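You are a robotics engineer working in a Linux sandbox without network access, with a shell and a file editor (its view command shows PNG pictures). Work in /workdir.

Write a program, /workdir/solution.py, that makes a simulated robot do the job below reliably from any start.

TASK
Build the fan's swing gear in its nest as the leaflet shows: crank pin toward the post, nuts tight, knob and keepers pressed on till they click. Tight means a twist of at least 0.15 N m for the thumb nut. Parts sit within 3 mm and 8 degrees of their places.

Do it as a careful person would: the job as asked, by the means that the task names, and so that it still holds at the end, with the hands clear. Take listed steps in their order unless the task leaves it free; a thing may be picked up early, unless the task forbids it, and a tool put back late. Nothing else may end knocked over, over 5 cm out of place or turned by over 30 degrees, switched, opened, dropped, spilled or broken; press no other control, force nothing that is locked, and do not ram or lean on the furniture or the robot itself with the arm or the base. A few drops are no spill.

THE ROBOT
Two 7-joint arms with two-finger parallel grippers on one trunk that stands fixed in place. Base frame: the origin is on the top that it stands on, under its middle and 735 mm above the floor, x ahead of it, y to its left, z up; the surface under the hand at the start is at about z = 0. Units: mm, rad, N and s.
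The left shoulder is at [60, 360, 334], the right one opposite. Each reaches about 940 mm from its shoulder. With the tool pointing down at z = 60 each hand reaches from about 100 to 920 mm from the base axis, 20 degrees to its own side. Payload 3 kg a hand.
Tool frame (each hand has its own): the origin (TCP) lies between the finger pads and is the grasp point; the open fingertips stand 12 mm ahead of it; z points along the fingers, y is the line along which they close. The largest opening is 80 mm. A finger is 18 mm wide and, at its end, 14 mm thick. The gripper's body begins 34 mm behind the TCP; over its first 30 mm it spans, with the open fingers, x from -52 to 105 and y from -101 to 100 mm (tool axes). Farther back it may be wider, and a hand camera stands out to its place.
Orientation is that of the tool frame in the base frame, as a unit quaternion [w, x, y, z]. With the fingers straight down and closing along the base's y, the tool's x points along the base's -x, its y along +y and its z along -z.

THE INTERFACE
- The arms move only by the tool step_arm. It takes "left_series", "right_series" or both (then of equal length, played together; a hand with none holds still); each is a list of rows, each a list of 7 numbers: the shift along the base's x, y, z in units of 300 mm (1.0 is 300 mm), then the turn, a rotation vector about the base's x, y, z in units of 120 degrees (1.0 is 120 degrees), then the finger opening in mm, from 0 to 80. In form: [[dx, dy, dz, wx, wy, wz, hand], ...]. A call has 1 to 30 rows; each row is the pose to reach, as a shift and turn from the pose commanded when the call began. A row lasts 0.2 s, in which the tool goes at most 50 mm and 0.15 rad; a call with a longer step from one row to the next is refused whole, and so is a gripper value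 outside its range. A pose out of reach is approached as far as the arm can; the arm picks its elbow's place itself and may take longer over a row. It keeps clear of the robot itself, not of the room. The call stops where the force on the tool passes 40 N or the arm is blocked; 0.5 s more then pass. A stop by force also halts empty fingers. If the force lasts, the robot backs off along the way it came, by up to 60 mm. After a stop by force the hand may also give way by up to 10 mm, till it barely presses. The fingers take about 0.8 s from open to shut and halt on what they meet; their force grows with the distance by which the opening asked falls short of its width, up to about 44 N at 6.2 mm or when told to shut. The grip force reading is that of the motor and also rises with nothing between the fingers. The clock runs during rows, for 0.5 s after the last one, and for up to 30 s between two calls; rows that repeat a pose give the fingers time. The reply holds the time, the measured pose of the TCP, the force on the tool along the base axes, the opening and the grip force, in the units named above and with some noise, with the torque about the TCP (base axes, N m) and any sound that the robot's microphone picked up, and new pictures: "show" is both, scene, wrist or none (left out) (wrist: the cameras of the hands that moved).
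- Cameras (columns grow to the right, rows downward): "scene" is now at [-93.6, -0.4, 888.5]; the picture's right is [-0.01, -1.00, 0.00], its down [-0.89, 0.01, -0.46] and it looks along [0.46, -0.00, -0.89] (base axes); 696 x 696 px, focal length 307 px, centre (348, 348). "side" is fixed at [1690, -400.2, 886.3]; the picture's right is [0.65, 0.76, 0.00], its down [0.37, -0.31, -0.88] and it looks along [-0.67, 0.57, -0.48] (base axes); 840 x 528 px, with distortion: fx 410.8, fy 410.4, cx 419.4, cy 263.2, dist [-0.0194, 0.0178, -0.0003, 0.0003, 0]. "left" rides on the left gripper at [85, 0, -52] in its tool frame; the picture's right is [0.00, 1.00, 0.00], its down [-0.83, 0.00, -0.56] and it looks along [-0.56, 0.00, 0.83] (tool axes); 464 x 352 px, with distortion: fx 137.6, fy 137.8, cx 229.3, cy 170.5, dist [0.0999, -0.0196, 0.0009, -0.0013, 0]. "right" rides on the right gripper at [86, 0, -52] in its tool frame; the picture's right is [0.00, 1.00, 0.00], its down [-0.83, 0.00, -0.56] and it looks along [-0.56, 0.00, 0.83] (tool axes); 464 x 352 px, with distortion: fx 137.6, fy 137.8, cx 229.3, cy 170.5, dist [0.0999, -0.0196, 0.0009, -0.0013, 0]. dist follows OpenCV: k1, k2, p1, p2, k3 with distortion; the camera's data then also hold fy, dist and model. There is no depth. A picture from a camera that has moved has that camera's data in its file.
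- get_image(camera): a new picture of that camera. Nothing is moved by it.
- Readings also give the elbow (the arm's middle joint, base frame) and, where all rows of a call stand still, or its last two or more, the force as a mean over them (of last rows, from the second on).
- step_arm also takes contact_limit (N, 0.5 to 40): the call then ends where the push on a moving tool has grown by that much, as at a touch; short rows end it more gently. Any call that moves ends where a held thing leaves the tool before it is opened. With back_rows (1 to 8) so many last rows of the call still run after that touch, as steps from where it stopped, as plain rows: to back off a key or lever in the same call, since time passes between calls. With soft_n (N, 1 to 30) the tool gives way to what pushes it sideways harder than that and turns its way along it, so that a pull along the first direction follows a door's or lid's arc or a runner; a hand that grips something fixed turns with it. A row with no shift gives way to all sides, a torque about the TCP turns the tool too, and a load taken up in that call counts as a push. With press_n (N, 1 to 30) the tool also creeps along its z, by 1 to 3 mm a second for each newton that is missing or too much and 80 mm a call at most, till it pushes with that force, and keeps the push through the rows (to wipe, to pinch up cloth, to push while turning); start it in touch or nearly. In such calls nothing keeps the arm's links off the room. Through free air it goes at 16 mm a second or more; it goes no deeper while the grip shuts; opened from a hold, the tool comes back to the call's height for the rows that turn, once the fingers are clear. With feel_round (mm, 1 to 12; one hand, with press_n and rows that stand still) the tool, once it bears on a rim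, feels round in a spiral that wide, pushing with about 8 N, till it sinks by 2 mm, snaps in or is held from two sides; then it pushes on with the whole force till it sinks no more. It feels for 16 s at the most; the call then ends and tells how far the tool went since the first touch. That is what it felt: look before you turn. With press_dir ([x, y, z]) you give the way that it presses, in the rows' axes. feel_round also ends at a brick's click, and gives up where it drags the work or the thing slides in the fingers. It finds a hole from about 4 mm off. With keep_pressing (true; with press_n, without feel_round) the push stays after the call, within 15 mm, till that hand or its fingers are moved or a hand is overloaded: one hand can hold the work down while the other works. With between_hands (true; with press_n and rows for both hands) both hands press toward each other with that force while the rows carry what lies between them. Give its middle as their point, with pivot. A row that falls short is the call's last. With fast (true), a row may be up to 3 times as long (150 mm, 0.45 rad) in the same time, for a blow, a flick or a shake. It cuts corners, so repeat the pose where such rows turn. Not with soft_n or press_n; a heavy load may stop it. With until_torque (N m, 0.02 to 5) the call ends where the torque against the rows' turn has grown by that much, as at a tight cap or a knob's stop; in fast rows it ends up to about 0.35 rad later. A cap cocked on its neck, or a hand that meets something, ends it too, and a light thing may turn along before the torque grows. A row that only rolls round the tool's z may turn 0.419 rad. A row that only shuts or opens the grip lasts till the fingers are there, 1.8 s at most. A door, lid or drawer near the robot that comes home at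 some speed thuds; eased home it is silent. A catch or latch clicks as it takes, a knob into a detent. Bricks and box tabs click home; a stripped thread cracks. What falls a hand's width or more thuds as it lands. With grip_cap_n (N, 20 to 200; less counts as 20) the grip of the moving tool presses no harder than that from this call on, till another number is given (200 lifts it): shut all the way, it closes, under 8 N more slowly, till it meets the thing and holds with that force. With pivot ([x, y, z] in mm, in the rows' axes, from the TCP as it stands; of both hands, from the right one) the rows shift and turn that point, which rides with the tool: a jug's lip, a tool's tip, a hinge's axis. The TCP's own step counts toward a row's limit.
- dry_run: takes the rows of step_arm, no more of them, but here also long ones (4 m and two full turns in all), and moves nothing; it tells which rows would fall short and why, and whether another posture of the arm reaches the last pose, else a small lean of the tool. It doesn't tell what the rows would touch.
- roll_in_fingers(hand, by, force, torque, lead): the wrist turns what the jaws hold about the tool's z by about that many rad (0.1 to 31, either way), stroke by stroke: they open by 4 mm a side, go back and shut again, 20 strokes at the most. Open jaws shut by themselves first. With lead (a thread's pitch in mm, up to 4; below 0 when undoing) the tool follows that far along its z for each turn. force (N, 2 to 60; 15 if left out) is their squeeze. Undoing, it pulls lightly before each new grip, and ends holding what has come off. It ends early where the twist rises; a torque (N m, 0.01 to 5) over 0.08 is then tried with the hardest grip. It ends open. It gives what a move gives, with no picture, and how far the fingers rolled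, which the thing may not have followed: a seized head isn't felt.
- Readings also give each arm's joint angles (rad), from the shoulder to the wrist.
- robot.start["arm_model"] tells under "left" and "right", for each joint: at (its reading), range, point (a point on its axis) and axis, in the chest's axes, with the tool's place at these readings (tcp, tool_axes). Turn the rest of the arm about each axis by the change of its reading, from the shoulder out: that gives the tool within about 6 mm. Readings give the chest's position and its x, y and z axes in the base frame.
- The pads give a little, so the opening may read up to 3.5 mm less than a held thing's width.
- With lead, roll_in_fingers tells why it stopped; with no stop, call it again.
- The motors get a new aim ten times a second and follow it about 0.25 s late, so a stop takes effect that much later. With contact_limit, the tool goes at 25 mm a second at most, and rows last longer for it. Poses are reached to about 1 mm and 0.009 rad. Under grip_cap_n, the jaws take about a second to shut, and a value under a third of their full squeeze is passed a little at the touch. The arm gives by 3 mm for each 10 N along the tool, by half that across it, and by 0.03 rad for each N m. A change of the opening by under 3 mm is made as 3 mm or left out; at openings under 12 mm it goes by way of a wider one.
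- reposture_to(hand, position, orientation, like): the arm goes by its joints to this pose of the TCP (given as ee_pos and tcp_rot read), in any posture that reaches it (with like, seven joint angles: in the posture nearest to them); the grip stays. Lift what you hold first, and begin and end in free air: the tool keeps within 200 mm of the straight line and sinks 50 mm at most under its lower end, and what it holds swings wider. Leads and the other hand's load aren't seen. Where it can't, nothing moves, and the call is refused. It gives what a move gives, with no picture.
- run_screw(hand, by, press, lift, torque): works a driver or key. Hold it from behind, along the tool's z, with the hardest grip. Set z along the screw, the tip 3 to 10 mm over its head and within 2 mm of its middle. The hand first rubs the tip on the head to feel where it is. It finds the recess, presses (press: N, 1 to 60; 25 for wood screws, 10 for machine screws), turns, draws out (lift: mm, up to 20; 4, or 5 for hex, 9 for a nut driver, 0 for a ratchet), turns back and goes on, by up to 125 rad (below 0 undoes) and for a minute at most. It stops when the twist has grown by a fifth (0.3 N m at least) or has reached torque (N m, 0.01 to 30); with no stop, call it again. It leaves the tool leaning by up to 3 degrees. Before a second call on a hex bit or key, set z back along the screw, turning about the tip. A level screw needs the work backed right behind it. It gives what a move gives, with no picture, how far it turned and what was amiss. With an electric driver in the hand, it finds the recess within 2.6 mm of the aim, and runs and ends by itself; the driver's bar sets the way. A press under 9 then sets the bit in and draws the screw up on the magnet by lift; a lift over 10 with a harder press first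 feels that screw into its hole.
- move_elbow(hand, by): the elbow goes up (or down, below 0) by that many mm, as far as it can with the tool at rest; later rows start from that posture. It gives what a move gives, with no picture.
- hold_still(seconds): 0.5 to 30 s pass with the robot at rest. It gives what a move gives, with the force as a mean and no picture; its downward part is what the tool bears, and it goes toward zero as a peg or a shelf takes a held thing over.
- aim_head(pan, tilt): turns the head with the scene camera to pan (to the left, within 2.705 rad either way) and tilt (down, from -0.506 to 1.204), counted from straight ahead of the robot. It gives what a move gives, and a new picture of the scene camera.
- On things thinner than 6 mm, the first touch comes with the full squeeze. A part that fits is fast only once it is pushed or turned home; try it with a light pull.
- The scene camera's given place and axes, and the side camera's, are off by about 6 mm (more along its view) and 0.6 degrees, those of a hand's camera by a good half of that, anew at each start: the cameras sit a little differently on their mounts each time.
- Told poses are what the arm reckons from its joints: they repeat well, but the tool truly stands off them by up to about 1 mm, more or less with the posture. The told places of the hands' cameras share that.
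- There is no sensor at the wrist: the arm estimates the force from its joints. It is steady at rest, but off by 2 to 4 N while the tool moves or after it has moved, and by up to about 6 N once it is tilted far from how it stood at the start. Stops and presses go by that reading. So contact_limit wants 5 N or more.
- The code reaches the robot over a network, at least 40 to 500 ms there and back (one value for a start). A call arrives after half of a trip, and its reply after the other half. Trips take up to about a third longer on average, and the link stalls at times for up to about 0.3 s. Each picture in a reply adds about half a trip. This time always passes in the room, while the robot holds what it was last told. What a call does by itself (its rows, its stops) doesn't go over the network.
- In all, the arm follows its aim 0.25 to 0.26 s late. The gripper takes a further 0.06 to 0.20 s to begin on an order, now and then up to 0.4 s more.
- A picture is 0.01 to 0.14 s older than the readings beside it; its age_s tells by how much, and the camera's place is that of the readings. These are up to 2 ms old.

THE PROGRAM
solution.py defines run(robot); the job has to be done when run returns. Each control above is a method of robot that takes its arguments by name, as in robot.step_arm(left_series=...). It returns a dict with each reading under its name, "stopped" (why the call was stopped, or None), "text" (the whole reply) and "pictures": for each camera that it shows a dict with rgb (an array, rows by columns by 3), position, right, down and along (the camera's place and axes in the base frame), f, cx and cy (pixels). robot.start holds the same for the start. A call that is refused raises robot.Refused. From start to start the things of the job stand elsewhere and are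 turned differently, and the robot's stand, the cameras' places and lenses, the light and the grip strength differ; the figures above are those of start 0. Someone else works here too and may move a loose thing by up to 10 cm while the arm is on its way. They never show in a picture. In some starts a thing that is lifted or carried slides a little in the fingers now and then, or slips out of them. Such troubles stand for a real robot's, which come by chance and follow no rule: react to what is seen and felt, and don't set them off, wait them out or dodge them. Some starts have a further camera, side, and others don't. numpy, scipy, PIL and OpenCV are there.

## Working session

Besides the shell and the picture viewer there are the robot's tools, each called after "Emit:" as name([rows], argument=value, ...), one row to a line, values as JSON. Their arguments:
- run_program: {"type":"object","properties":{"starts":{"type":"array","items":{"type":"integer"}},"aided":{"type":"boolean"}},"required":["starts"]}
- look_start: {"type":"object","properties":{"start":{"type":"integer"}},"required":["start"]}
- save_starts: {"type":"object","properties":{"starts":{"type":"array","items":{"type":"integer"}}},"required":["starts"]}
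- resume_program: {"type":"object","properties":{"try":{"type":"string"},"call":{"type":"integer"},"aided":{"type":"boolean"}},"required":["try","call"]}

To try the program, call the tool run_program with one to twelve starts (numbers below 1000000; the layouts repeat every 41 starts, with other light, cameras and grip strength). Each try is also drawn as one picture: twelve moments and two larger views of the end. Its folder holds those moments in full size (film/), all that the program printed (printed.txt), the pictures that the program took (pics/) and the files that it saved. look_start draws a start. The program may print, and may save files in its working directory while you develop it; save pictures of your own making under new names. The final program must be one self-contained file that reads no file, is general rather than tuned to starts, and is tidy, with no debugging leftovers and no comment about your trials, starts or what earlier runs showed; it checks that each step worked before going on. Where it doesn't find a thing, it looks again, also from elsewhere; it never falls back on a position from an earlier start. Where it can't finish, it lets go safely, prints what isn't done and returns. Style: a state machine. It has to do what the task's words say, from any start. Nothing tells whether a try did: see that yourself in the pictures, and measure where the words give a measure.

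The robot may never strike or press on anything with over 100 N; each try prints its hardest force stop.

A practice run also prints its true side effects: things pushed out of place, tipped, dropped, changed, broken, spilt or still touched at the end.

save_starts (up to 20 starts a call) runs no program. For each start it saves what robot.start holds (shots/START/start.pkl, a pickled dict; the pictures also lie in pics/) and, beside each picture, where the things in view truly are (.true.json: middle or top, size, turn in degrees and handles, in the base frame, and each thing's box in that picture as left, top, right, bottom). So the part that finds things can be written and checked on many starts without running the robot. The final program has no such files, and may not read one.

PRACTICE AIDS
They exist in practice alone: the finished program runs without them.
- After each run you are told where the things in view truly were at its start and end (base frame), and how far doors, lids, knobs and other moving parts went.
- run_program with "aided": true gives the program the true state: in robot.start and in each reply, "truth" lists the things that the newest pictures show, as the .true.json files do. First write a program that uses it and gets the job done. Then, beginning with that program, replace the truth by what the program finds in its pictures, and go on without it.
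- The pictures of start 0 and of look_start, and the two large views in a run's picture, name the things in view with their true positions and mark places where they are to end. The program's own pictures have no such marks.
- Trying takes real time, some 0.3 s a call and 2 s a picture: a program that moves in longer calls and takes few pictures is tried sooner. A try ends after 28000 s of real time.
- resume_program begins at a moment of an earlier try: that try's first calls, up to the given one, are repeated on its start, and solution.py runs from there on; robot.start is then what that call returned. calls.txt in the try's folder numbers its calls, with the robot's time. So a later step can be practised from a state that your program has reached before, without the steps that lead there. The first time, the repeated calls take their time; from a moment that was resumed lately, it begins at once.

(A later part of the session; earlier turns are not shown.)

```bash
cd /workdir && cat src/50_vision.py src/60_cell.py
```

```text
# ---------------------------------------------------------------- pictures

def nudge(x):
    """A small change of pose from a shift in mm and a turn in rad."""
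    return Pose(x[:3], rot_vec(x[3:6]))


def camera_pose(data):
    axes = np.stack([data['right'], data['down'], data['along']], 1)
    return Pose(data['position'], Rotation.from_matrix(axes).as_matrix())


def ramp(x, low, high):
    return np.clip((x - low) / (high - low), 0, 1)


# How much a pixel has of a colour, from its log(red / green) and log(blue / green) less those of the board.
TINTS = {'grey': lambda r, b: ramp(0.35 * b - r, 0, 0.2) * ramp(0.35 * b - r, 0.5, 0.36),
         'red': lambda r, b: ramp(r + 0.25 * b, 0.25, 0.55),
         'green': lambda r, b: ramp(-r, 0.2, 0.5) * ramp(b, 0.35, 0.15),
         'blue': lambda r, b: ramp(b, 0.35, 0.6),
         'brass': lambda r, b: ramp(-b, 0.15, 0.55) * ramp(r, -0.25, -0.05)}


class Lens:
    """A hand camera: where it is told to sit on the tool, and the correction found for that."""

    def __init__(self, data, tool):
        self.on_tool = tool.inv() @ camera_pose(data)
        self.correction = Pose()
        self.board_chroma = np.zeros(2)


class Picture:
    """A hand camera's picture, with the tool pose and the opening at which it was taken."""

    def __init__(self, data, lens, opening):
        self.data, self.lens, self.opening = data, lens, opening
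        self.rgb = np.asarray(data['rgb'], np.float32)
        self.told = camera_pose(data)
        self.tool = self.told @ lens.on_tool.inv()

    @property
    def camera(self):
        return self.told @ self.lens.correction

    def pixels(self, seen):
        """Pixels of points in the camera's frame."""
        data = self.data
        depth = np.maximum(seen[..., 2], 1e-3)
        x, y = np.clip(seen[..., 0] / depth, -2, 2), np.clip(seen[..., 1] / depth, -2, 2)
        k1, k2, p1, p2, k3 = data.get('dist', np.zeros(5))
        r2 = np.minimum(x * x + y * y, 4.5)
        radial = 1 + r2 * (k1 + r2 * (k2 + r2 * k3))
        u = x * radial + 2 * p1 * x * y + p2 * (r2 + 2 * x * x)
        v = y * radial + p1 * (r2 + 2 * y * y) + 2 * p2 * x * y
        return np.stack([data['cx'] + data['f'] * u, data['cy'] + data.get('fy', data['f']) * v], -1)

    def project(self, points):
        return self.pixels(self.camera.inv()(points))

    def cast(self, pixels, height):
        """The points at a height that the pixels look at."""
        data, camera = self.data, self.camera
        matrix = np.array([[data['f'], 0, data['cx']], [0, data.get('fy', data['f']), data['cy']], [0, 0, 1]])
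        flat = cv2.undistortPoints(np.reshape(pixels, (-1, 1, 2)).astype(float), matrix, vec(*data['dist']))[:, 0]
        rays = np.c_[flat, np.ones(len(flat))] @ camera.R.T
        return camera.p + rays * (height - camera.p[2]) / np.minimum(rays[:, 2:], -0.02)

    def sample(self, pixels, image=None):
        image = self.rgb if image is None else image
        flat = pixels.reshape(-1, pixels.shape[-2], 2).astype(np.float32)
        values = cv2.remap(image, flat, None, cv2.INTER_CUBIC, borderMode=cv2.BORDER_REPLICATE)
        return values.reshape(pixels.shape[:-1] + image.shape[2:])

    @cached_property
    def usable(self):
        """The pixels that show neither the gripper nor the picture's rim."""
        mask = np.zeros(self.rgb.shape[:2], np.uint8)
        for box in hand_solids(self.opening)[3:]:
            hull = cv2.convexHull(self.project(self.tool(box.grid(8))).round().astype(np.int32))
            cv2.fillConvexPoly(mask, hull, 1)
        mask[int(self.project(self.tool((20, 0, -34)))[1]) - 4:] = 1
        mask[[0, -1]] = mask[:, [0, -1]] = 1
        return cv2.dilate(mask, np.ones((5, 5), np.uint8)) == 0

    def indices(self, pixels):
        rows, columns = self.rgb.shape[:2]
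        whole = np.clip(pixels, 0, (columns - 1, rows - 1)).round().astype(int)
        return whole[..., 1], whole[..., 0]

    def shows(self, pixels):
        return self.usable[self.indices(pixels)]

    @cached_property
    def chroma(self):
        logs = np.log(cv2.GaussianBlur(self.rgb, (0, 0), 0.6) + 4)
        return logs[..., ::2] - logs[..., 1:2]

    def tint(self, colour):
        return TINTS[colour](*np.moveaxis(self.chroma - self.lens.board_chroma, -1, 0)).astype(np.float32)

    def silhouette(self, *bodies, holes=True):
        """The pixels that some bodies cover."""
        mask = np.zeros(self.rgb.shape[:2], np.uint8)
        for body in bodies:
            to_camera = self.camera.inv() @ body.pose
            for solid in body.shape.solids:
                loops = [to_camera(loop) for loop in (solid.hull, *(peepholes(solid, to_camera.inv().p) if holes else ()))]
                loops = [self.pixels(loop[loop[:, 2] > 2]) for loop in loops]
                cv2.fillPoly(mask, [cv2.convexHull(np.int32(8 * loop)) for loop in loops if len(loop)], 1, shift=3)
        return mask

    def shadow_of(self, bodies):
        """The pixels in which large bodies hide the table."""
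        rows, columns = self.rgb.shape[:2]
        ground = self.cast(np.mgrid[2:rows:4, 2:columns:4][::-1].transpose(1, 2, 0), 0.0)
        hidden = np.any([body.hides(ground, self.camera.p) for body in bodies], 0)
        return cv2.resize(np.uint8(hidden).reshape(-1, (columns + 1) // 4), (columns, rows), interpolation=cv2.INTER_NEAREST)

    def visible_edges(self, body, others=()):
        """Points and tangents, in the body's frame, of the edges that this picture shows of it."""
        eye = self.camera.p
        points, tangents = body.shape.edges(body.pose.inv()(eye))
        world = body.pose(points)
        keep = self.shows(self.project(world))
        for blocker in (body, *others):
            keep[keep] = ~blocker.hides(world[keep], eye)
        return points[keep], tangents[keep]

    @cached_property
    def edge_maps(self):
        """For eight directions, how clearly an edge runs that way at or next to each pixel."""
        smooth = cv2.GaussianBlur(self.rgb, (0, 0), 0.6)
        du, dv = (cv2.Sobel(smooth, cv2.CV_32F, *order, ksize=1) for order in ((1, 0), (0, 1)))
        across = [contrast(dv * np.cos(a) - du * np.sin(a)) for a in np.arange(8) * np.pi / 8]
        maps = [np.clip((across[i] - across[(i + 4) % 8] - 3) / 12, 0, 1).astype(np.float32) for i in range(8)]
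        return np.array([(cv2.GaussianBlur(m, (0, 0), 0.8) - 0.3) * self.usable for m in maps])

    def edge_scores(self, points, tangents, shifts):
        """How well model edges, given in the base frame, meet the picture's edges for each shift."""
        scores = []
        for some in np.array_split(shifts, len(shifts) * len(points) // 300000 + 1):
            pixels = self.project(points + some[:, None])
            along = self.project(points + 0.5 * tangents + some[:, None]) - pixels
            direction = np.round(np.arctan2(along[..., 1], along[..., 0]) * 8 / np.pi).astype(int) % 8
            scores.append(self.edge_maps[(direction, *self.indices(pixels))].sum(1))
        return np.concatenate(scores)

    def edge_match(self, body, shifts, others=(), every=1):
        points, tangents = self.visible_edges(body, others)
        return self.edge_scores(body.pose(points[::every]), tangents[::every] @ body.pose.R.T, shifts)

    def find_edges(self, pixels, normals, reach):
        """How far along its normal each pixel is from an edge, and how distinct that edge is."""
        steps = np.arange(-reach - 1.5, reach + 1.6, 0.5)
        line = pixels[:, None] + steps[:, None] * normals[:, None]
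        sideways = normals[:, None, ::-1] * (1, -1)
        profile = np.mean([self.sample(line + s * sideways) for s in (-1, 0, 1)], 0)
        strength = contrast(profile[:, 2:] - profile[:, :-2])
        left, middle, right = strength[:, :-2], strength[:, 1:-1], strength[:, 2:]
        steps = steps[2:-2]
        score = np.where((middle >= left) & (middle > right), middle, 0) * np.exp(-0.7 * (steps / reach) ** 2)
        rows, best = np.arange(len(pixels)), score.argmax(1)
        left, middle, right = left[rows, best], middle[rows, best], right[rows, best]
        offset = steps[best] + 0.25 * np.clip((left - right) / np.minimum(left + right - 2 * middle, -1e-6), -1, 1)
        return offset, np.where(score[rows, best] > 0, np.clip((middle - 4) / 10, 0, 1), 0)


def contrast(slope):
    """The size of a colour difference, with changes of hue counted more than those of brightness."""
    hue = slope - slope.mean(-1, keepdims=True)
    return np.sqrt((slope ** 2).mean(-1) + 3 * (hue ** 2).mean(-1))


def lattice(x, y, z, step):
    """Shifts up to x, y and z either way."""
    axes = [np.arange(-(size // step), size // step + 1) * step for size in (x, y, z)]
    return np.stack(np.meshgrid(*axes), -1).reshape(-1, 3).astype(float)


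def normals_of(pixels_of, points, tangents):
    along = unit(pixels_of(points + 0.2 * tangents) - pixels_of(points - 0.2 * tangents))
    return along[:, ::-1] * (1, -1)


def fit_edges(views, spread, reaches=(5, 3.5, 2.5, 1.5, 1.5)):
    """Fits parameters, starting from zero, so that model edges lie on the pictures' edges.

    A view is (picture, points, tangents, place): place(x) is the model's pose in the camera's frame.
    spread is how far each parameter is expected to be off. Returns the parameters and the share of the
    model's edges that was found in the pictures.
    """
    spread = np.asarray(spread, float)
    free = np.flatnonzero(spread > 0)
    x, support = np.zeros(len(spread)), 0.0
    views = [view for view in views if len(view[1])]
    for reach in reaches if views else ():
        slopes, offsets, weights = [], [], []
        for picture, points, tangents, place in views:
            pose = place(x)
            pixels = picture.pixels(pose(points))
            normals = normals_of(lambda p: picture.pixels(pose(p)), points, tangents)
            offset, weight = picture.find_edges(pixels, normals, reach)
            moved = [picture.pixels(place(x + 1e-3 * spread * (np.arange(len(x)) == i))(points)) for i in free]
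            slopes.append((((np.array(moved) - pixels) * normals).sum(-1) / 1e-3).T)
            offsets.append(offset)
            weights.append(weight)
        slopes, offsets, weights = np.vstack(slopes), np.concatenate(offsets), np.concatenate(weights)
        step = np.zeros(len(free))
        for scale in (1.0, 0.6, 0.35, 0.35):
            trust = weights / (1 + ((offsets - slopes @ step) / (scale * reach)) ** 2) ** 2
            step = np.linalg.solve(slopes.T @ (trust[:, None] * slopes) + np.eye(len(free)),
                                   slopes.T @ (trust * offsets) - x[free] / spread[free])
        x[free] += step * spread[free]
        support = float(np.mean(weights * (np.abs(offsets - slopes @ step) < 0.9)))
    return x, support


def fit_body(body, pictures, spread, others=(), axes=np.eye(3), reaches=(4, 3, 2, 1.5, 1.5)):
    """The pose at which a body best meets the pictures' edges, and the share of its edges found there.

    spread gives how far it may be shifted along, and turned about, the given axes.
    """
    def moved(x):
        return body.pose.turned(rot_vec(axes @ x[3:]), body.centre).shifted(axes @ x[:3])

    views = [(picture, *picture.visible_edges(body, others), lambda x, to=picture.camera.inv(): to @ moved(x))
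             for picture in pictures]
    x, support = fit_edges(views, spread, reaches)
    return moved(x), support


# ---------------------------------------------------------------- what is where

SIGHT, CLOSE_SIGHT = rad(28), rad(10)
VIEW_LEANS = rad(np.arange(-35, 36, 7))
LOOK_HEIGHT = 50.0
HANDY_YAW = {'left': rad(-40), 'right': rad(40)}
FOOT = Shape(Cylinder(74, 0, 400), Box((-150, 30), (-103, 103), (0, 18)), Box((-130, 0), (-85, 85), (0, 100)))
TRUNK = [Body(FOOT, Pose(SHOULDER * (1, side, 0))) for side in SIDES]
TRUNK.append(Body(Shape(Cylinder(53, 0, 70), Box((-150, 70), (-32, 32), (70, 500))), Pose()))


class Cell:
    """The robot and everything known about the table."""

    def __init__(self, robot):
        self.robot, self.reply = robot, robot.start
        self.arms = {hand: Arm(self, hand) for hand in HANDS}
        self.lenses = {hand: Lens(robot.start['pictures'][hand], self.arms[hand].tool) for hand in HANDS}
        self.board = Pose((330, 0, BOARD_TOP))
        self.case = Body(CASE, self.board)
        self.loose, self.fitted = [], []
        self.active = 'left'

    def note(self, reply):
        self.reply = reply
        return reply

    def surroundings(self, points):
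        """The distance to the leaflet and to the wall beside the table."""
        return np.minimum(Body(LEAFLET, self.board @ LEAFLET_PLACE).distance(points), points[..., 1] - self.board.p[1] - WALL_Y)

    def fixtures(self):
        return [Body(shape, self.board, 'wood') for shape in FIXTURES] + [Body(LABEL, self.board)]

    def scenery(self):
        return TRUNK + [Body(LEAFLET, self.board @ LEAFLET_PLACE, 'any')]

    def things(self, *but):
        return [body for body in (self.case, *self.fixtures(), *self.loose, *self.fitted) if body not in but]

    def ground(self, points):
        """The height of the board or table under some points."""
        on_board = (np.abs(self.board.inv()(points)[..., :2]) < (160, 420)).all(-1)
        return self.board.p[2] - BOARD_TOP * ~on_board

    def by_the_edge(self, body):
        return np.ptp(self.ground(body.points)) > 0

    def crowding(self, tool, opening, bodies):
        """A cost for how near the hand comes to things on its way down to a pose; None if it would touch."""
        points = tool(hand_points(opening))
        points = points[points[:, 2] < SAFE_HEIGHT]
        if not len(points):
            return 0.0
        if min(Body(BOARD, self.board).distance(points).min(), points[:, 2].min() - self.board.p[2] + BOARD_TOP) < 0.8:
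            return None
        swept = np.vstack([points + UP * up for up in (0, 5, 10, 16, 23, 31, 40, 50)])
        swept = swept[swept[:, 2] < SAFE_HEIGHT]
        gaps = vec(*[body.gap(swept if isinstance(body, Part) else points, 10)
                     for body in (*bodies, Body(BOARD_SIDES, self.board))])
        return None if gaps.min() < 1.2 else float(1.5 * ((1 - gaps / 10) ** 2).sum())

    def travel(self, hand, posture):
        self.active = hand
        self.arms[hand].travel(posture)

    def photo(self, hand):
        data = self.robot.get_image(camera=hand)['pictures'][hand]
        return Picture(data, self.lenses[hand], self.arms[hand].width)

    def viewpoint(self, hand, point, distance, yaw, lean, sight):
        """The tool pose from which the camera sees a point at the angle `sight` from the fingers' direction."""
        tool = tool_pose((0, 0, 0), yaw, lean)
        return tool.shifted(point - tool(self.lenses[hand].on_tool.p + distance * vec(-np.sin(sight), 0, np.cos(sight))))

    def clears(self, tool):
        """Whether the open hand stays well above everything near it."""
        points = tool(hand_points(80)[::3])
        for body in self.things():
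            near = np.linalg.norm((points - body.centre)[:, :2], axis=1) < body.shape.radius + 20
            if (points[near, 2] < body.points[:, 2].max() + 15).any():
                return False
        return True

    def look_at(self, point, distance, slant, sight=SIGHT, floor=SAFE_HEIGHT, hands=HANDS, yaw=None, unlike=()):
        """Takes a picture of a point at a slant from the vertical, from another side than some earlier ones."""
        others = [body for body in self.things() + self.scenery() if body.distance(point) > 6] + [Body(BOARD, self.board)]
        options = []
        for hand, heading, lean, farther in product(hands, rad(np.arange(-180, 180, 15)), VIEW_LEANS, range(0, 200, 15)):
            tool = self.viewpoint(hand, point, distance + farther, heading, lean, sight)
            eye = tool(self.lenses[hand].on_tool.p)
            cost = 2 * abs(sight - lean - slant) + farther / 50 + 0.6 * (hand != self.active)
            cost += 0.15 * abs(wrap(heading - HANDY_YAW[hand])) if yaw is None else 2 * abs(wrap(heading - yaw))
            cost += sum(4 * max(0, 0.9 - angle_between(unit(eye - point), unit(old.camera.p - point))) for old in unlike)
            if tool(hand_corners(80))[:, 2].min() >= floor:
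                options.append((cost, (hand, tool, eye)))

        def reach(option):
            hand, tool, eye = option
            rise = max(SAFE_HEIGHT - tool(hand_corners(80))[:, 2].min(), 0)
            found = self.clears(tool) and self.arms[hand].posture_for(tool, rise)
            if found:
                hidden = any(body.hides(point[None] - 3 * UP, eye)[0] for body in others)
                return 0.5 * found[0] + 3 * hidden, (hand, found[1], tool)

        found = cheapest(options, reach)
        if found is None:
            raise Trouble(f'no view of {point.round()}')
        hand, posture, tool = found[1]
        self.travel(hand, posture)
        arm = self.arms[hand]
        if arm.opening < 70 or np.linalg.norm(arm.aim.p - tool.p) > 3:
            arm.come_down(tool, 0, opening=80)
        return self.photo(hand)

    # -- the case, and the cameras' errors

    def find_case(self, picture):
        """Searches a picture from high above for the case. Returns whether it is there."""
        shifts, found = lattice(130, 220, 0, 3.5), []
        for yaw in rad([-12, -6, 0, 6, 12]):
            case = Body(CASE, Pose(self.board.p, rot_z(yaw)))
            scores = picture.edge_match(case, shifts, every=8)
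            found.append((scores.max(), case.pose.shifted(shifts[scores.argmax()])))
        pose, support = fit_body(Body(CASE, max(found, key=lambda f: f[0])[1]), [picture], (4, 4, 0, 0, 0, 0.06))
        if support > 0.4:
            self.board = self.case.pose = pose
        return support > 0.4

    def bare_board(self, picture):
        """The chroma of the board round the case."""
        pixels = picture.project(self.board(lattice(130, 200, 0, 8)))
        return picture.chroma[picture.indices(pixels)][picture.shows(pixels)]

    def calibrate(self, pictures):
        """Finds the case's place and each camera's error from pictures taken all round the case."""
        slopes, shifts, offsets = [], lattice(12, 12, 16, 2), []
        for picture in pictures:
            offsets.append(shifts[picture.edge_match(self.case, shifts, self.fixtures(), 5).argmax()])
            slopes.append(np.hstack([np.eye(3)] + [-picture.told.R * (picture.lens is lens) for lens in self.lenses.values()]))
        prior = np.diag(1 / vec(10, 10, 0.5, 4, 4, 8, 4, 4, 8))
        x = np.linalg.lstsq(np.vstack(slopes + [prior]), np.concatenate(offsets + [np.zeros(9)]), rcond=None)[0]
        self.board = self.case.pose = self.case.pose.shifted(x[:3])
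        for lens, shift in zip(self.lenses.values(), x[3:].reshape(2, 3)):
            lens.correction = lens.correction.shifted(shift)

        def place(x, picture, index):
            first = 6 + 6 * list(self.lenses.values()).index(picture.lens)
            camera = picture.told.shifted(x[18 + 3 * index:][:3]) @ picture.lens.correction @ nudge(x[first:first + 6])
            return camera.inv() @ self.case.pose @ nudge(x)

        views = [(picture, *picture.visible_edges(self.case, self.fixtures()), partial(place, picture=picture, index=i))
                 for i, picture in enumerate(pictures)]
        spread = [2, 2, 0.5, 0, 0, 0.02] + [2, 2, 3, 0.007, 0.007, 0.007] * 2 + [0.25] * 3 * len(pictures)
        x, support = fit_edges(views, spread, (3, 2.5, 2, 1.5, 1.5, 1.5))
        self.board = self.case.pose = self.case.pose @ nudge(x)
        for lens, error in zip(self.lenses.values(), x[6:18].reshape(2, 6)):
            lens.correction = lens.correction @ nudge(error)
            lens.board_chroma = np.median(np.vstack(
                [self.bare_board(picture) for picture in pictures if picture.lens is lens]), 0)
        return support
```

```bash
cd /workdir && cat src/70_find.py src/80_plan.py
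```

```text
# ---------------------------------------------------------------- finding a part and how it lies

Fit = namedtuple('Fit', 'score pose contrast support')
RESTING_BONUS = 0.12
LOOKALIKES = {'grey': ('grey', 'green', 'blue', 'brass', 'any')}


def disc(radius):
    return cv2.getStructuringElement(cv2.MORPH_ELLIPSE, (2 * int(radius) + 1,) * 2)


def spread_directions(step):
    """Rotations that point z all over the sphere, about a step apart."""
    return [rot_z(heading) @ rot_y(tilt) for tilt in np.linspace(0, np.pi, round(np.pi / step) + 1)
            for heading in np.linspace(0, 2 * np.pi, max(round(2 * np.pi * np.sin(tilt) / step), 1), endpoint=False)]


class Search:
    """The search for one kind of part among all that is known to stand on the table."""

    MARGIN = 120

    def __init__(self, cell, kind):
        self.cell, self.kind = cell, kind
        self.known = cell.things() + cell.scenery()

    @lru_cache(32)
    def tint(self, picture):
        """The picture in the part's colour; NaN where something known could look the same."""
        colours = LOOKALIKES.get(self.kind.colour, (self.kind.colour, 'any'))
        unsure = picture.silhouette(*[body for body in self.cell.things() if body.colour in colours], holes=False)
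        unsure |= picture.shadow_of([body for body in self.cell.scenery() if body.colour in colours])
        unsure = cv2.dilate(unsure, disc(2)) | ~picture.usable
        if self.kind.colour != 'grey':
            unsure |= picture.rgb[..., 1] > 245
        return np.where(unsure, np.nan, picture.tint(self.kind.colour))

    # -- where

    def patches(self, picture, points, cell_size):
        """For a level grid of points, how much of a patch of the part's colour and size lies there."""
        pixels = picture.project(points)
        tint = self.tint(picture)[picture.indices(pixels)]
        tint[TABLE.distance(self.cell.board.inv()(points)) > 0] = np.nan
        filled = np.nan_to_num(tint, nan=1.0)
        patches = cv2.morphologyEx(filled, cv2.MORPH_TOPHAT, disc((0.8 * self.kind.girth + 4) / cell_size))
        middle, around = (cv2.GaussianBlur(patches * np.isfinite(tint), (0, 0), share * self.kind.girth / cell_size)
                          for share in (0.3, 1.0))
        return middle - around

    def level_grid(self, middle, size, cell_size):
        grid = lattice(size, size, 0, cell_size)
        return (middle + grid).reshape(round(len(grid) ** 0.5), -1, 3)

    def sightings(self, picture):
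        """Places where a picture may show the part, each with a score."""
        eye = picture.camera.p
        points = self.level_grid(eye * (1, 1, 0) + UP * (self.cell.board.p[2] + 5), 280, 2)
        score = self.patches(picture, points, 2) * ramp(np.linalg.norm(points - eye, axis=-1), 520, 200)
        peaks = (score == ndimage.maximum_filter(score, int(self.kind.shape.radius) + 5)) & (score > 0.12)
        return list(zip(score[peaks], points[peaks]))

    def meeting_point(self, pictures, near):
        """The point near a guess at which all pictures show a patch like the part, and its score."""
        found, size = [], 30 + self.kind.shape.radius
        for height in self.cell.ground(near) + np.arange(5, 75, 7):
            points = self.level_grid(near * (1, 1, 0) + UP * height, size + self.kind.girth, size / 30)
            score = np.min([self.patches(picture, points, size / 30) for picture in pictures], 0)
            score *= ramp(np.linalg.norm((points - near)[..., :2], axis=-1), size + 10, 0) ** 0.5 * (1 - height / 200)
            found.append((score.max(), points.reshape(-1, 3)[score.argmax()]))
            if len(pictures) == 1:
                break
        return max(found, key=lambda pair: pair[0])

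    # -- how it lies

    @lru_cache(32)
    def padded_tint(self, picture):
        return np.pad(np.nan_to_num(self.tint(picture), nan=0.4), self.MARGIN, constant_values=0.4)

    def contrasts(self, picture, part, shifts):
        """For each shift, how much more of the part's colour lies inside its outline than just outside."""
        inside = picture.silhouette(part)
        if not inside.any():
            return np.zeros(len(shifts))
        x, y, w, h = cv2.boundingRect(inside)
        inside = np.pad(inside[y:y + h, x:x + w], 5)
        ring = cv2.dilate(inside, disc(3 + (w + h > 70))) - inside
        moves = picture.project(part.centre + shifts) - picture.project(part.centre)
        reach = int(min(np.abs(moves).max() + 2, self.MARGIN - 5))
        x, y = x + self.MARGIN - 5 - reach, y + self.MARGIN - 5 - reach
        window = self.padded_tint(picture)[y:y + h + 10 + 2 * reach, x:x + w + 10 + 2 * reach]
        scores = cv2.matchTemplate(window, np.float32(inside / inside.sum() - ring / ring.sum()), cv2.TM_CCORR)
        return ndimage.map_coordinates(scores, (moves + reach).T[::-1], order=1)

    def shifted_best(self, pictures, pose, shifts):
        part = Part(self.kind, pose)
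        scores = np.mean([self.contrasts(picture, part, shifts) for picture in pictures], 0)
        sunk = self.cell.ground(part.centre + shifts) - part.points[:, 2].min() - shifts[:, 2]
        scores -= 0.03 * np.maximum(sunk - 2 - BOARD_TOP * self.cell.by_the_edge(part), 0)
        return scores.max(), pose.shifted(shifts[scores.argmax()])

    def climb(self, pictures, pose, turns):
        """Turns and shifts the part for as long as its outline fits better."""
        radius = self.kind.shape.radius
        best = self.shifted_best(pictures, pose, lattice(6, 6, 6, 1) * (radius + 25) / 50)
        for turn in turns:
            for _ in range(3):
                score, pose = best
                for axis, side in product(pose.R.T[:2 + (self.kind.fits is not None)], SIDES):
                    tried = best[1].turned(rot_vec(axis * side * turn), best[1](self.kind.shape.centre))
                    best = max(best, self.shifted_best(pictures, tried, lattice(3, 3, 3, 1) * (radius + 25) / 60),
                               key=lambda pair: pair[0])
                if best[0] < score + 0.004:
                    break
        return best

    def rough_poses(self, pictures, point):
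        """Poses whose outline fits: the best upright one, and the best few that lie otherwise."""
        kind, shape = self.kind, self.kind.shape
        rolls = rad(np.arange(0, 360, 20)) if kind.sides else [0.0]
        shifts = lattice(6, 6, 4, 1) * (shape.radius + 12) / 10
        found = [self.shifted_best(pictures, Pose(point - R @ shape.centre, R), shifts)
                 for R in (tilt @ rot_z(roll) for tilt in spread_directions(rad(45 if kind.sides else 22.5)) for roll in rolls)]
        upright = max(found[:len(rolls)], key=lambda pair: pair[0])[1]
        starts = []
        for _, pose in sorted(found, key=lambda pair: -pair[0]):
            if len(starts) < 4 and all(abs(pose.axis @ other.axis) < 0.88 for other in starts):
                starts.append(pose)
        poses = [self.climb(pictures, upright, [])[1]] + [self.climb(pictures, pose, rad([12, 6, 3]))[1] for pose in starts]
        flips = [np.eye(3), rot_y(np.pi)] + [rot_z(np.pi), rot_z(np.pi) @ rot_y(np.pi)] * bool(kind.sides)
        return [pose @ Pose().turned(flip, shape.centre) for pose in poses for flip in flips]

    def edge_evidence(self, pictures, pose, shifts):
        scores = [picture.edge_match(Part(self.kind, pose), shifts, self.known) for picture in pictures]
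        return np.mean(scores, 0) / len(self.kind.shape.creases[0])

    def polished(self, pictures, pose, tilt=0.08):
        """Fits the edges, starting from a rough pose."""
        kind, nowhere = self.kind, np.zeros((1, 3))
        shifts = lattice(3, 3, 3, 1) * (kind.shape.radius + 40) / 70
        pose = pose.shifted(shifts[self.edge_evidence(pictures, pose, shifts).argmax()])
        spread = (1.5, 1.5, 1.5, tilt, tilt, 0.08 * (kind.fits is not None))
        pose, support = fit_body(Part(kind, pose), pictures, spread, self.known, pose.R)
        contrast, evidence = self.shifted_best(pictures, pose, nowhere)[0], self.edge_evidence(pictures, pose, nowhere)[0]
        return Fit(contrast + 2 * evidence + RESTING_BONUS * (tilt == 0), pose, contrast, support)

    def resting_poses(self, fits):
        """The poses to be expected near those that were fitted: level, or in the part's holder."""
        poses = []
        for fit in fits:
            part = Part(self.kind, fit.pose)
            if not poses and angle_between(part.pose.axis, UP) < rad(20):
                poses.append(part.pose.turned(rot_vec(np.cross(part.pose.axis, UP)), part.centre))
        if self.kind.home is not None:
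            holder = Part(self.kind, self.cell.board @ self.kind.home)
            poses += [holder.pose] * bool(holder.distance(Part(self.kind, fits[0].pose).centre) < 10)
        return [Pose(pose.p, rot_z(pose.yaw)) if pose.axis[2] > 0.9 else pose for pose in poses]

    def with_pin_found(self, pictures, pose):
        """The crank turned about its axis till its pin meets the pictures."""
        pin, shifts = Shape(CRANK.shape.solids[-1]), lattice(0.5, 0.5, 0.5, 0.5)
        poses = [pose @ Pose(R=rot_z(turn)) for turn in rad(np.arange(0, 360, 6))]
        return max(poses, key=lambda turned: sum(
            picture.edge_match(Body(pin, turned), shifts, [Part(CRANK, turned)]) for picture in pictures).max())

    def best_fit(self, pictures, point):
        """How the part lies near a point; None if the pictures do not show it there."""
        fits = sorted((self.polished(pictures, pose) for pose in self.rough_poses(pictures, point)), key=lambda fit: -fit.score)
        fit = max(fits[:1] + [self.polished(pictures, pose, 0) for pose in self.resting_poses(fits)], key=lambda fit: fit.score)
        if self.kind is CRANK:
            fit = self.polished(pictures, self.with_pin_found(pictures, fit.pose), 0.03 * (fit.pose.axis[2] < 0.9999))
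        if self.kind.two_ended and fit.pose.axis[2] < 0:
            fit = fit._replace(pose=fit.pose @ Pose().turned(rot_y(np.pi), self.kind.shape.centre))
        return fit


# ---------------------------------------------------------------- choosing a grip

HEADINGS = rad(np.arange(0, 360, 10))
LEANS = rad(np.arange(-180, 180, 7.5))
# How far ahead of the TCP the grip point lies, how far the grip is moved up the part, and what that costs.
DEPTHS = {(6.0, 0.0): 0.0, (3.0, 0.0): 0.3, (8.5, 0.0): 0.6, (7.0, 4.0): 1.2}


def wide(kind):
    """The opening with which the fingers come down round a part."""
    return round(min(kind.width + 11, 80))


def loose(kind):
    """The opening with which they let go of it."""
    return round(max(kind.width + 6, 14))


def grasp_of(kind, heading, lean, depth):
    """The tool's pose in a part's frame."""
    tool = tool_pose((0, 0, 0), heading, lean)
    return tool.shifted(kind.grip - depth[0] * tool.axis + depth[1] * np.sign(np.cos(lean)) * UP)


class Plan:
    """How a part is to be picked and where it goes: to its seat, or down on the board for a new grip."""

    def __init__(self, hand, grasp, pick_posture, goal, place_posture, to_seat):
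        self.hand, self.grasp, self.goal, self.to_seat = hand, grasp, goal, to_seat
        self.pick_posture, self.place_posture = pick_posture, place_posture


class Planner:
    """Searches the hands, and the ways to grip a part, for the move with the most room."""

    def __init__(self, cell, part, shunned):
        self.cell, self.part, self.kind, self.shunned = cell, part, part.kind, shunned
        self.others = cell.things(part)

    def access(self, hand, grasp, pose, opening, bodies):
        """The cost of having the hand on a part at a pose, and the posture above it; None if it cannot be."""
        tool = pose @ grasp
        crowding = self.cell.crowding(tool, opening, bodies)
        if crowding is None:
            return None
        lowest = min(tool(hand_points(opening))[:, 2].min(), Part(self.kind, pose).points[:, 2].min())
        found = self.cell.arms[hand].posture_for(tool, SAFE_HEIGHT - lowest)
        if found is None:
            return None
        tried = sum(hand == old_hand and np.linalg.norm(tool.p - old.p) < 30
                    and np.linalg.norm(rot_log(tool.R @ old.R.T)) < 0.5 for old_hand, old in self.shunned)
        return crowding + 0.5 * found[0] + 1.5 * tried, found[1]

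    def attitude(self, hand, tool):
        """A first guess at how awkward a tool pose is, or None for one that is out of the question."""
        slant, roll = angle_between(tool.axis, -UP), abs(tool.R[2, 1])
        if slant > rad(66) or roll > 0.5:
            return None
        return 2.2 * slant + 3 * roll + 0.15 * abs(wrap(tool_yaw(tool) - HANDY_YAW[hand]))

    def search(self, goals, leans, to_seat):
        """The best plan. goals(grasp) lists (cost, pose of the part) for a grasp."""
        kind, options = self.kind, []
        for hand, heading, lean, depth in product(HANDS, HEADINGS if kind.sides is None else rad(kind.sides), leans, DEPTHS):
            cost = self.attitude(hand, self.part.pose @ grasp_of(kind, heading, lean, depth))
            if cost is not None:
                options.append((cost + DEPTHS[depth] + 0.1 * (hand != self.cell.active), (hand, heading, lean, depth)))

        @lru_cache(None)
        def ends(hand, heading, lean, depth):
            grasp = grasp_of(kind, heading, lean, depth)
            costs = [(cost, self.attitude(hand, pose @ grasp), pose) for cost, pose in goals(grasp)]
            return [(cost + attitude, pose) for cost, attitude, pose in costs if attitude is not None]

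        @lru_cache(None)
        def best_end(hand, *how):
            def reach(pose):
                found = self.access(hand, grasp_of(kind, *how), pose, loose(kind), self.others)
                return found and (found[0], (pose, found[1]))
            return cheapest(ends(hand, *how), reach)

        def at_end(option):
            """A round part goes down the same way from whichever side it was gripped."""
            return (option[0], 0.0, *option[2:]) if kind.fits is None else option

        def complete(option):
            hand, grasp = option[0], grasp_of(kind, *option[1:])
            start = self.access(hand, grasp, self.part.pose, wide(kind), self.others + [self.part])
            end = start and best_end(*at_end(option))
            if end:
                goal = end[1][0] @ grasp_of(kind, *at_end(option)[1:]) @ grasp.inv()
                return start[0] + end[0] - least(option), Plan(hand, grasp, start[1], goal, end[1][1], to_seat)

        def least(option):
            return min((cost for cost, _ in ends(*at_end(option))), default=np.inf)

        return cheapest([(cost + least(option), option) for cost, option in options if least(option) < np.inf], complete)

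    def to_seat(self, seat):
        turns = HEADINGS if self.kind.fits is None else rad(self.kind.fits)
        goals = [(0.0, seat @ Pose(R=rot_z(turn))) for turn in turns]
        return self.search(lambda grasp: goals, [0.0] if self.kind is NUT else LEANS, True)

    def to_spot(self, spot):
        """A plan to put the part down at a spot, as nearly upright as the hand allows."""
        def goals(grasp):
            found = []
            for lean in rad(np.arange(-37.5, 61, 7.5)):
                tool = tool_pose((0, 0, 0), 0, lean)
                part = Part(self.kind, tool @ grasp.inv())
                bottom = part.points[:, 2].min()
                drop = max(bottom - tool(hand_points(loose(self.kind)))[:, 2].min() + 1.2, 0)
                pose = part.pose.shifted(spot - part.centre * (1, 1, 0) + UP * (drop - bottom))
                if drop < 4:
                    cost = 7 * angle_between(pose.axis, UP) + 0.5 * drop
                    found += [(cost, pose.turned(rot_z(turn), spot)) for turn in HEADINGS[::3]]
            return found
        return self.search(goals, LEANS, False)
```

```bash
cd /workdir && cat src/90_job.py dev/harness.py dev/run_log.py dev/load.py dev/tr.py pr.sh; cat /tmp/p.py
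```

```text
# ---------------------------------------------------------------- the job

class Job:
    """The state machine. Each state is a method that returns the next state."""

    def __init__(self, robot):
        self.robot, self.cell = robot, Cell(robot)
        self.step, self.failures, self.shunned = 0, 0, []
        self.part = self.plan = self.held = None

    def run(self, state):
        while state:
            try:
                state = state()
            except Trouble as trouble:
                print(f'step {self.step + 1}: {trouble}')
                state = self.recover

    @property
    def kind(self):
        return STEPS[self.step][0]

    @property
    def seat(self):
        return self.cell.case.pose @ STEPS[self.step][1]

    @property
    def arm(self):
        return self.cell.arms[self.plan.hand]

    def recover(self):
        return None

    def choose(self):
        if self.step == len(STEPS):
            return None
        self.part = next(part for part in self.cell.loose if part.kind is self.kind)
        found = Planner(self.cell, self.part, self.shunned).to_seat(self.seat)
        if found is None:
            raise Trouble('no plan')
        self.plan = found[1]
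        return self.pick

    def pick(self):
        cell, arm, part, grasp = self.cell, self.arm, self.part, self.plan.grasp
        cell.travel(arm.hand, self.plan.pick_posture)
        tool = part.pose @ grasp
        above = part.points[:, 2].max() + 7 - tool(hand_points(wide(part.kind)))[:, 2].min()
        arm.come_down(tool, above, opening=wide(part.kind))
        picture = cell.photo(arm.hand)
        before = part.pose
        part.pose, support = fit_body(part, [picture], (2, 2, 0.5, 0, 0, 0.05 * (part.kind.fits is not None or part.kind is SHAFT)), cell.things(part))
        print('  near', part.pose.p - before.p, np.degrees(rot_log(part.pose.R @ before.R.T)), round(support, 2))
        tool = part.pose @ grasp
        arm.go(tool.raised(above))
        if not arm.move(tool, 5, hold=1, contact_limit=10):
            raise Trouble('the fingers met something on the way down')
        arm.set_opening(0)
        print('  width', arm.width, arm.force, arm.tool.p - tool.p)
        if abs(arm.width - part.kind.width + 1) > 3:
            raise Trouble('the fingers did not close on the part')
        picture = cell.photo(arm.hand)
        pose, support = fit_body(part, [picture], (1, 1, 0.3, 0.01, 0.01, 0.03), cell.things(part), picture.tool.R)
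        seen = picture.tool.inv() @ pose
        self.held = picture.tool.inv() @ part.pose
        self.held = self.held.shifted(-self.held(part.kind.grip) * (0, 1, 0))
        print('  held', seen(part.kind.grip) - self.held(part.kind.grip), np.degrees(rot_log(seen.R @ self.held.R.T)), round(support, 2))
        cell.loose.remove(part)
        arm.load = self.held(part.shape.creases[0][::5])
        return self.carry

    def carry(self):
        arm = self.arm
        self.cell.travel(arm.hand, self.plan.place_posture)
        arm.come_down(self.plan.goal @ self.held.inv(), self.kind.entry + 4)
        return self.align

    def align(self):
        cell, arm, part = self.cell, self.arm, self.part
        in_case = cell.case.pose.inv() @ self.plan.goal
        for attempt in range(2):
            picture = cell.photo(arm.hand)
            part.pose = picture.tool @ self.held
            case, support = fit_body(cell.case, [picture], (1, 1, 1, 0.003, 0.003, 0.003), [part, *cell.fitted], reaches=(3, 2, 1.5, 1.5))
            pose, support2 = fit_body(part, [picture], (1, 0.5, 0.3, 0.005, 0.02, 0.02 * (part.kind.fits is not None)), [], picture.tool.R)
            print('  case', case.p - cell.case.pose.p, np.degrees(rot_log(case.R @ cell.case.pose.R.T)), round(support, 2))
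            print('  part', picture.tool.R.T @ (pose(part.shape.centre) - part.centre), np.degrees(picture.tool.R.T @ rot_log(pose.R @ part.pose.R.T)), round(support2, 2))
            goal = (case @ in_case).raised(self.kind.entry + 4)
            change = goal @ part.pose.inv()
            error = goal.p - part.pose.p
            print('  error', error, np.degrees(rot_log(change.R)))
            self.home = goal.raised(-self.kind.entry - 4) @ self.held.inv()
            if np.linalg.norm(error[:2]) < 0.4:
                break
            arm.go(change @ arm.aim, hold=1)
        return self.insert

    def shortfall(self):
        return self.arm.tool.p[2] - self.home.p[2]

    def tell(self, what, force):
        arm = self.arm
        print(' ', what, 'short by', round(self.shortfall(), 2), 'side', (arm.tool.p - self.home.p)[:2], arm.force - force, self.cell.reply['time_s'], extra(self.cell.reply))

    def insert(self):
        arm = self.arm
        force = arm.force
        arm.move(arm.aim.raised(-self.shortfall() - 2), 2, hold=1, contact_limit=7)
        self.tell('insert', force)
        self.cell.photo(arm.hand)
        if self.kind is NUT:
            return self.screw
        if self.kind in (KNOB, KEEPER):
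            return self.press
        return self.feel if self.shortfall() > 1.5 else self.release

    def screw(self):
        arm = self.arm
        wind = 1 if arm.hand == 'right' else -1
        turned = 0
        while turned < 34:
            stroke = min(2.45 - wind * (arm.q[6] + 0.785), 35 - turned)
            ok = arm.roll(stroke, until_torque=0.2)
            print('  stroke', stroke, ok, arm.q, arm.force, arm.reading('moment'), self.cell.reply['time_s'], extra(self.cell.reply))
            if not ok:
                break
            turned += stroke
            arm.set_opening(NUT.width + 9)
            arm.roll(-2.45 - wind * (arm.q[6] + 0.785))
            arm.move(arm.aim.raised(-stroke / 6.28))
            arm.set_opening(0)
            print('    ', arm.q, arm.width, arm.tool.p, true(self.cell.photo(arm.hand), 'nut') if self.step == 8 else '')
        r = self.cell.note(self.robot.roll_in_fingers(hand=arm.hand, by=12, force=20, torque=0.3, lead=1.0))
        arm.aim = arm.tool
        print('  roll', r['time_s'], extra(r), arm.tool.p, true(self.cell.photo(arm.hand), 'nut'))
        return self.release

    def press(self):
        arm = self.arm
        for force in (6, 12, 20, 30):
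            before = arm.force
            arm.move(arm.aim, hold=6, press_n=force, press_dir=[0, 0, -1], **({'feel_round': 3} if force == 6 else {}))
            self.tell(f'press {force}', before)
            print('    ', true(self.cell.photo(arm.hand), 'knob', 'keeper', 'link'))
            if 'click' in self.cell.reply['text']:
                break
        return self.release

    def feel(self):
        arm = self.arm
        force = arm.force
        arm.move(arm.aim, hold=2, press_n=10, feel_round=3, press_dir=[0, 0, -1])
        self.tell('feel', force)
        self.cell.photo(arm.hand)
        if self.shortfall() > 1.5:
            raise Trouble('blocked')
        return self.release

    def release(self):
        arm, part = self.arm, self.part
        part.pose = self.plan.goal
        arm.set_opening(loose(part.kind))
        arm.load = np.zeros((0, 3))
        arm.rise()
        self.cell.fitted.append(part)
        self.cell.photo(arm.hand)
        self.step += 1
        return self.choose


import pickle,time,re,copy,io
np.set_printoptions(precision=2,suppress=True,linewidth=200)
LOG=[];TRACE=[];CK={};TRUTH={};CALLS=[0]
KINDS={k.name:k for k,_ in STEPS}
TN={'gear case lid':'lid','swing link':'link','link keeper':'keeper'}
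class Counted:
    def __init__(s,r): s.r=r; s.start=r.start; s.Refused=r.Refused
    def __getattr__(s,n):
        f=getattr(s.r,n)
        def g(**k):
            try: r=f(**k)
            except s.Refused as e: TRACE.append((CALLS[0],n,k,'refused '+str(e))); raise
            CALLS[0]+=1; TRACE.append((CALLS[0],n,k,{a:b for a,b in r.items() if a!='pictures'}))
            snd=[l for l in r.get('text','').split('\n') if re.search('heard|slid|slip|left the|crack',l)]
            if snd: print('   SOUND',CALLS[0],snd)
            return r
        return g
def photo(s,hand):
    r=s.robot.get_image(camera=hand); d=r['pictures'][hand]
    p=Picture(d,s.lenses[hand],s.arms[hand].width); p.n=len(LOG); p.truth=r.get('truth')
    LOG.append(dict(hand=hand,data=d,opening=p.opening,truth=p.truth,tag=getattr(s,'tag',''),t=s.reply['time_s'],call=CALLS[0])); return p
Cell.photo=photo
def pack(o):
    if isinstance(o,Pose): return ('#P',o.p,o.R)
    if isinstance(o,Part): return ('#Part',o.kind.name,pack(o.pose),{k:pack(v) for k,v in vars(o).items() if k not in('kind','pose','shape','colour')},id(o))
    if isinstance(o,Plan): return ('#Plan',{k:pack(v) for k,v in vars(o).items()})
    if isinstance(o,Kind): return ('#K',o.name)
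    if isinstance(o,Picture): return ('#None',)
    if isinstance(o,(list,tuple)): return type(o)(pack(x) for x in o)
    if isinstance(o,dict): return {k:pack(v) for k,v in o.items()}
    return o
def unpack(o,memo):
    if isinstance(o,tuple) and o and isinstance(o[0],str) and o[0][0]=='#':
        if o[0]=='#None': return None
        if o[0]=='#P': return Pose(o[1],o[2])
        if o[0]=='#K': return KINDS[o[1]]
        if o[0]=='#Part':
            if o[4] not in memo:
                memo[o[4]]=Part(KINDS[o[1]],unpack(o[2],memo)); vars(memo[o[4]]).update(unpack(o[3],memo))
            return memo[o[4]]
        p=Plan.__new__(Plan); vars(p).update(unpack(o[1],memo)); return p
    if isinstance(o,(list,tuple)): return type(o)(unpack(x,memo) for x in o)
    if isinstance(o,dict): return {k:unpack(v,memo) for k,v in o.items()}
    return o
def snapshot(j):
    c=j.cell
    return copy.deepcopy(pack(dict(job={k:v for k,v in vars(j).items() if k not in('robot','cell') and not callable(v) or isinstance(v,Pose)},
        cell={k:v for k,v in vars(c).items() if k not in('robot','reply','arms','lenses','case')},case=c.case.pose,reply={k:v for k,v in c.reply.items() if k!='pictures'},
        arms={h:{k:v for k,v in vars(a).items() if k not in('cell','robot')} for h,a in c.arms.items()},lenses={h:vars(l) for h,l in c.lenses.items()})))
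def revive(robot,d):
    d=unpack(d,{}); j=Job.__new__(Job); c=j.cell=Cell.__new__(Cell); j.robot=c.robot=robot
    vars(j).update(d['job']); vars(c).update(d['cell']); c.reply=d['reply']; c.case=Body(CASE,d['case']); c.arms={}; c.lenses={}
    for h in HANDS:
        a=c.arms[h]=Arm.__new__(Arm); a.cell,a.robot=c,robot; vars(a).update(d['arms'][h])
        l=c.lenses[h]=Lens.__new__(Lens); vars(l).update(d['lenses'][h])
        if 'error' in vars(l): l.correction=nudge(vars(l).pop('error'))
    return j
def restore(robot,run,call,state=None):
    ck=pickle.load(open(f'/workdir/runs/{run}/ck.pkl','rb')); CK.update({k:v for k,v in ck.items() if k[0]<=call})
    key=[k for k in ck if k[0]==call and state in(None,k[2])][0]; CALLS[0]=call
    j=revive(Counted(robot),ck[key]); return j,getattr(j,key[2])
def dump(j):
    pickle.dump(LOG,open('log.pkl','wb')); pickle.dump(CK,open('ck.pkl','wb')); pickle.dump(TRACE,open('trace.pkl','wb'))
def drive(j,state,until=None):
    try:
        while state:
            n=state.__name__; j.cell.tag=f'{j.step} {n}'; CK[CALLS[0],j.step,n]=snapshot(j)
            print(f'[{CALLS[0]}] t={j.cell.reply["time_s"]:.0f} pic={len(LOG)} step {j.step} {STEPS[j.step][0].name if j.step<len(STEPS) else ""}: {n}')
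            if until and until(j,n): break
            try: state=state()
            except Trouble as t:
                print('  TROUBLE',t); j.trouble=str(t); state=j.recover
    finally: dump(j)
def true_parts():
    out={}
    for e in LOG:
        for t in e['truth'] or []:
            n=TN.get(t['name'],t['name'])
            if n in KINDS: out[n,tuple(np.round(np.array(t['centre'])/8))]=t
    parts=[]
    for (n,_),t in out.items():
        k=KINDS[n]; R=rot_z(rad(t['yaw'])) if k.fits is not None else np.eye(3)
        if any(p.kind is k and np.linalg.norm(p.centre-t['centre'])<8 for p in parts): continue
        parts.append(Part(k,Pose(t['centre']-R@k.shape.centre,R)))
    return parts
def calibrate(c):
    c.tag='over'; p=c.look_at(c.board((0,0,10)),300,rad(25),hands=['left']); print('case',c.find_case(p),c.board.p,np.degrees(c.board.yaw))
    c.tag='cal'; P=[]
    for hand,s in(('left',-1),('right',1)):
        for yaw,slant,sight in((-30,41,28),(45,11,28),(100,45,10),(165,26,40)):
            P.append(c.look_at(c.board((0,-10,25)),150,rad(slant),rad(sight),hands=[hand],yaw=rad(s*yaw)))
    t=time.process_time(); print('support',c.calibrate(P),c.board.p,np.degrees(c.board.yaw),[(l.correction.p,np.degrees(rot_log(l.correction.R))) for l in c.lenses.values()],time.process_time()-t,c.reply['time_s'])
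def survey(c):
    c.tag='survey'
    for x,y in ((70,330),(70,120),(70,-180),(70,-380),(-130,-170),(-130,-400)):
        c.look_at(c.board((x,y,0)),150,rad(28))
def by_truth(c):
    c.loose=[Part(k,c.board@k.home) for k in (SHAFT,AXLE,SPINDLE,LINK)]+[p for p in true_parts() if p.kind.home is None]

def extra(r):
    keys=('time_s','left_','right_','chest','head')
    return [l for l in r['text'].split('\n') if not l.startswith(keys)]
def true(p,*names): return [(t['name'],t['centre'],t['yaw'],t['tilt'],t['foot_top_z']) for t in (p.truth or []) if any(n in t['name'] for n in names)]
def run(robot):
    import sys
    out=sys.stdout; sys.stdout=open('dev.txt','w')
    j=Job(Counted(robot)); c=j.cell
    try:
        calibrate(c); survey(c); print('surveyed',c.reply['time_s'])
        by_truth(c)
        for part in sorted(c.loose,key=lambda p:-p.centre[1]):
            c.tag='inspect '+part.kind.name; d=max(80,2.2*part.shape.radius+30); t=time.process_time()
            try:
                p=c.look_at(part.centre,d,rad(10),CLOSE_SIGHT,LOOK_HEIGHT); q=c.look_at(part.centre,d,rad(45),CLOSE_SIGHT,LOOK_HEIGHT,unlike=[p])
                print(part.kind.name,part.centre,p.camera.p-part.centre,q.camera.p-part.centre,c.reply['time_s'],time.process_time()-t)
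            except Trouble as e: print(part.kind.name,e)
    finally:
        drive(j,j.choose,lambda j,n:True); sys.stdout.close(); sys.stdout=out
import glob,pickle,sys,time
for f in sorted(glob.glob('/workdir/src/*.py')): exec(compile(open(f).read(),f,'exec'))
sys.path.insert(0,'/workdir/dev')
import view as V
np.set_printoptions(precision=2,suppress=True,linewidth=200)
def q2R(q): return Rotation.from_quat([q[1],q[2],q[3],q[0]]).as_matrix()
def overlay(p,B,half,n=400,centre=None,gain=1.1,dots=True):
    c=p.camera; d={**p.data,'position':c.p,'right':c.R[:,0],'down':c.R[:,1],'along':c.R[:,2]}
    Bs=B if isinstance(B,list) else [B]
    im,f=V.vcam(d,Bs[0].centre if centre is None else centre,half,n,gain)
    for b in Bs if dots else ():
        for u in f(b.pose(p.visible_edges(b,[o for o in Bs if o is not b])[0])): cv2.circle(im,tuple(np.clip((u*16),-1e6,1e6).astype(int).tolist()),10,(255,0,255),-1,cv2.LINE_AA,4)
    return im[:n,:n]
exec(open('/workdir/dev/harness.py').read())
class NoRobot:
    start=None; Refused=Exception
def ck(run,call,state=None):
    return restore(NoRobot,run,call,state)[0]
def pics(run,j):
    out=[]
    for e in pickle.load(open(f'/workdir/runs/{run}/log.pkl','rb')):
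        p=Picture(e['data'],j.cell.lenses[e['hand']],e['opening']); p.truth,p.tag,p.hand,p.call=e['truth'],e['tag'],e['hand'],e['call']; out.append(p)
    for l in j.cell.lenses.values():
        if 'board_chroma' not in vars(l): l.board_chroma=np.median(np.vstack([j.cell.bare_board(p) for p in out if p.lens is l and p.tag in('cal','survey')] or [np.array([[.16,-.31]])]),0)
    return out
def dt(t): return f'{t.p} yaw {np.degrees(tool_yaw(t)):.0f} lean {np.degrees(np.arcsin(t.R[2,0])):.0f}'
def last(run):
    c=pickle.load(open(f'/workdir/runs/{run}/ck.pkl','rb')); k=max(c); return revive(NoRobot,c[k])
import pickle,sys,numpy as np
np.set_printoptions(precision=2,suppress=True,linewidth=200)
T=pickle.load(open(f'/workdir/runs/{sys.argv[1]}/trace.pkl','rb')); a,b=int(sys.argv[2]),int(sys.argv[3]); t0=0
for n,name,k,r in T:
    if isinstance(r,str):
        if a<=n<=b: print(n,name,k.get('hand'),np.array(k.get('position',0)),r[:150])
        continue
    t=r.get('time_s',t0); h=k.get('hand') or ('left' if 'left_series' in k else 'right')
    if a<=n<=b:
        o={x:y for x,y in k.items() if x not in('hand','position','orientation','like','left_series','right_series')}
        ex=[l[:220] for l in r.get('text','').split('\n') if not l.startswith(('time_s','left_','right_','chest','head','truth','picture')) and l and name!='get_image']
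        print(n,'%.1f +%.1f'%(t,t-t0),name[:6],h[0],len(k.get(h+'_series',[])),o,*([np.array(r[h+'_ee_pos']).round(1),np.array(r[h+'_joint angles']),r[h+'_grip_width'],np.array(r[h+'_ft_force']).round(0)] if h+'_ee_pos' in r else []),*ex)
    t0=t
#!/bin/bash
sed 's/"\(left\|right\) joints allow[^"]*",\?//; s/; the commanded pose [^]]*//; s/the force on the tool changed by as much as was asked/CONTACT/' /workdir/runs/$1*/printed.txt | cut -c1-${2:-250}
exec(open('/workdir/dev/load.py').read())
F={}
for s,xy in ((1,(201,-479)),(3,(192,-261)),(9,(140,-106)),(9,(231,-384)),(15,(178,-288))):
    run=f'020_start{s}'; j=last(run); c=j.cell; P=[p for p in pics(run,j) if p.tag=='inspect thumb nut']
    part=min(c.loose,key=lambda p:np.linalg.norm(p.centre[:2]-xy)); pp=sorted(P,key=lambda p:np.linalg.norm(p.camera.p[:2]-xy))[:2]
    c.loose.remove(part); se=Search(c,NUT); f=se.best_fit(pp,se.meeting_point(pp,part.centre)[1]); part.pose=f.pose
    c.loose=[p for p in c.loose if p.kind in(NUT,LINK,KNOB,KEEPER)]+[part]; F[s,xy]=snapshot(j)
    t=time.time(); pl=Planner(c,part,[]); f=pl.to_seat(c.board@STEPS[8][1])
    if not f: f=pl.to_spot(c.board((-90,-110,0)))
    print(s,part.centre,part.pose.axis,part.points[:,2].min(),'%.1fs'%(time.time()-t),f and ('%.2f'%f[0],f[1].to_seat,f[1].hand,dt(part.pose@f[1].grasp),dt(f[1].goal@f[1].grasp),f[1].goal.axis))
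pickle.dump(F,open('/tmp/nuts.pkl','wb'))
```

```bash
cd /workdir && ls runs | tr '\n' ' '; ls shots | tr '\n' ' '; ls runs/020_start9; ls start0/pics
```

```text
002_start0 003_start0 004_start0 005_start1 006_start1 007_start1 008_start1 009_start2 010_start2 011_start2 012_start2 013_start2 014_start2 015_start2 016_start1 016_start15 016_start3 016_start9 017_start0 017_start1 017_start10 017_start4 017_start5 017_start6 017_start7 017_start8 018_start1 019_start1 020_start0 020_start1 020_start12 020_start13 020_start15 020_start3 020_start4 020_start5 020_start6 020_start9 0 1 10 11 12 13 14 15 16 17 18 19 2 3 4 5 6 7 8 9 calls.txt
ck.pkl
dev.txt
film
film.png
log.pkl
pics
printed.txt
solution.py
trace.pkl
000_left.json
000_left.png
000_right.json
000_right.png
000_scene.json
000_scene.png
000_side.json
000_side.png
```

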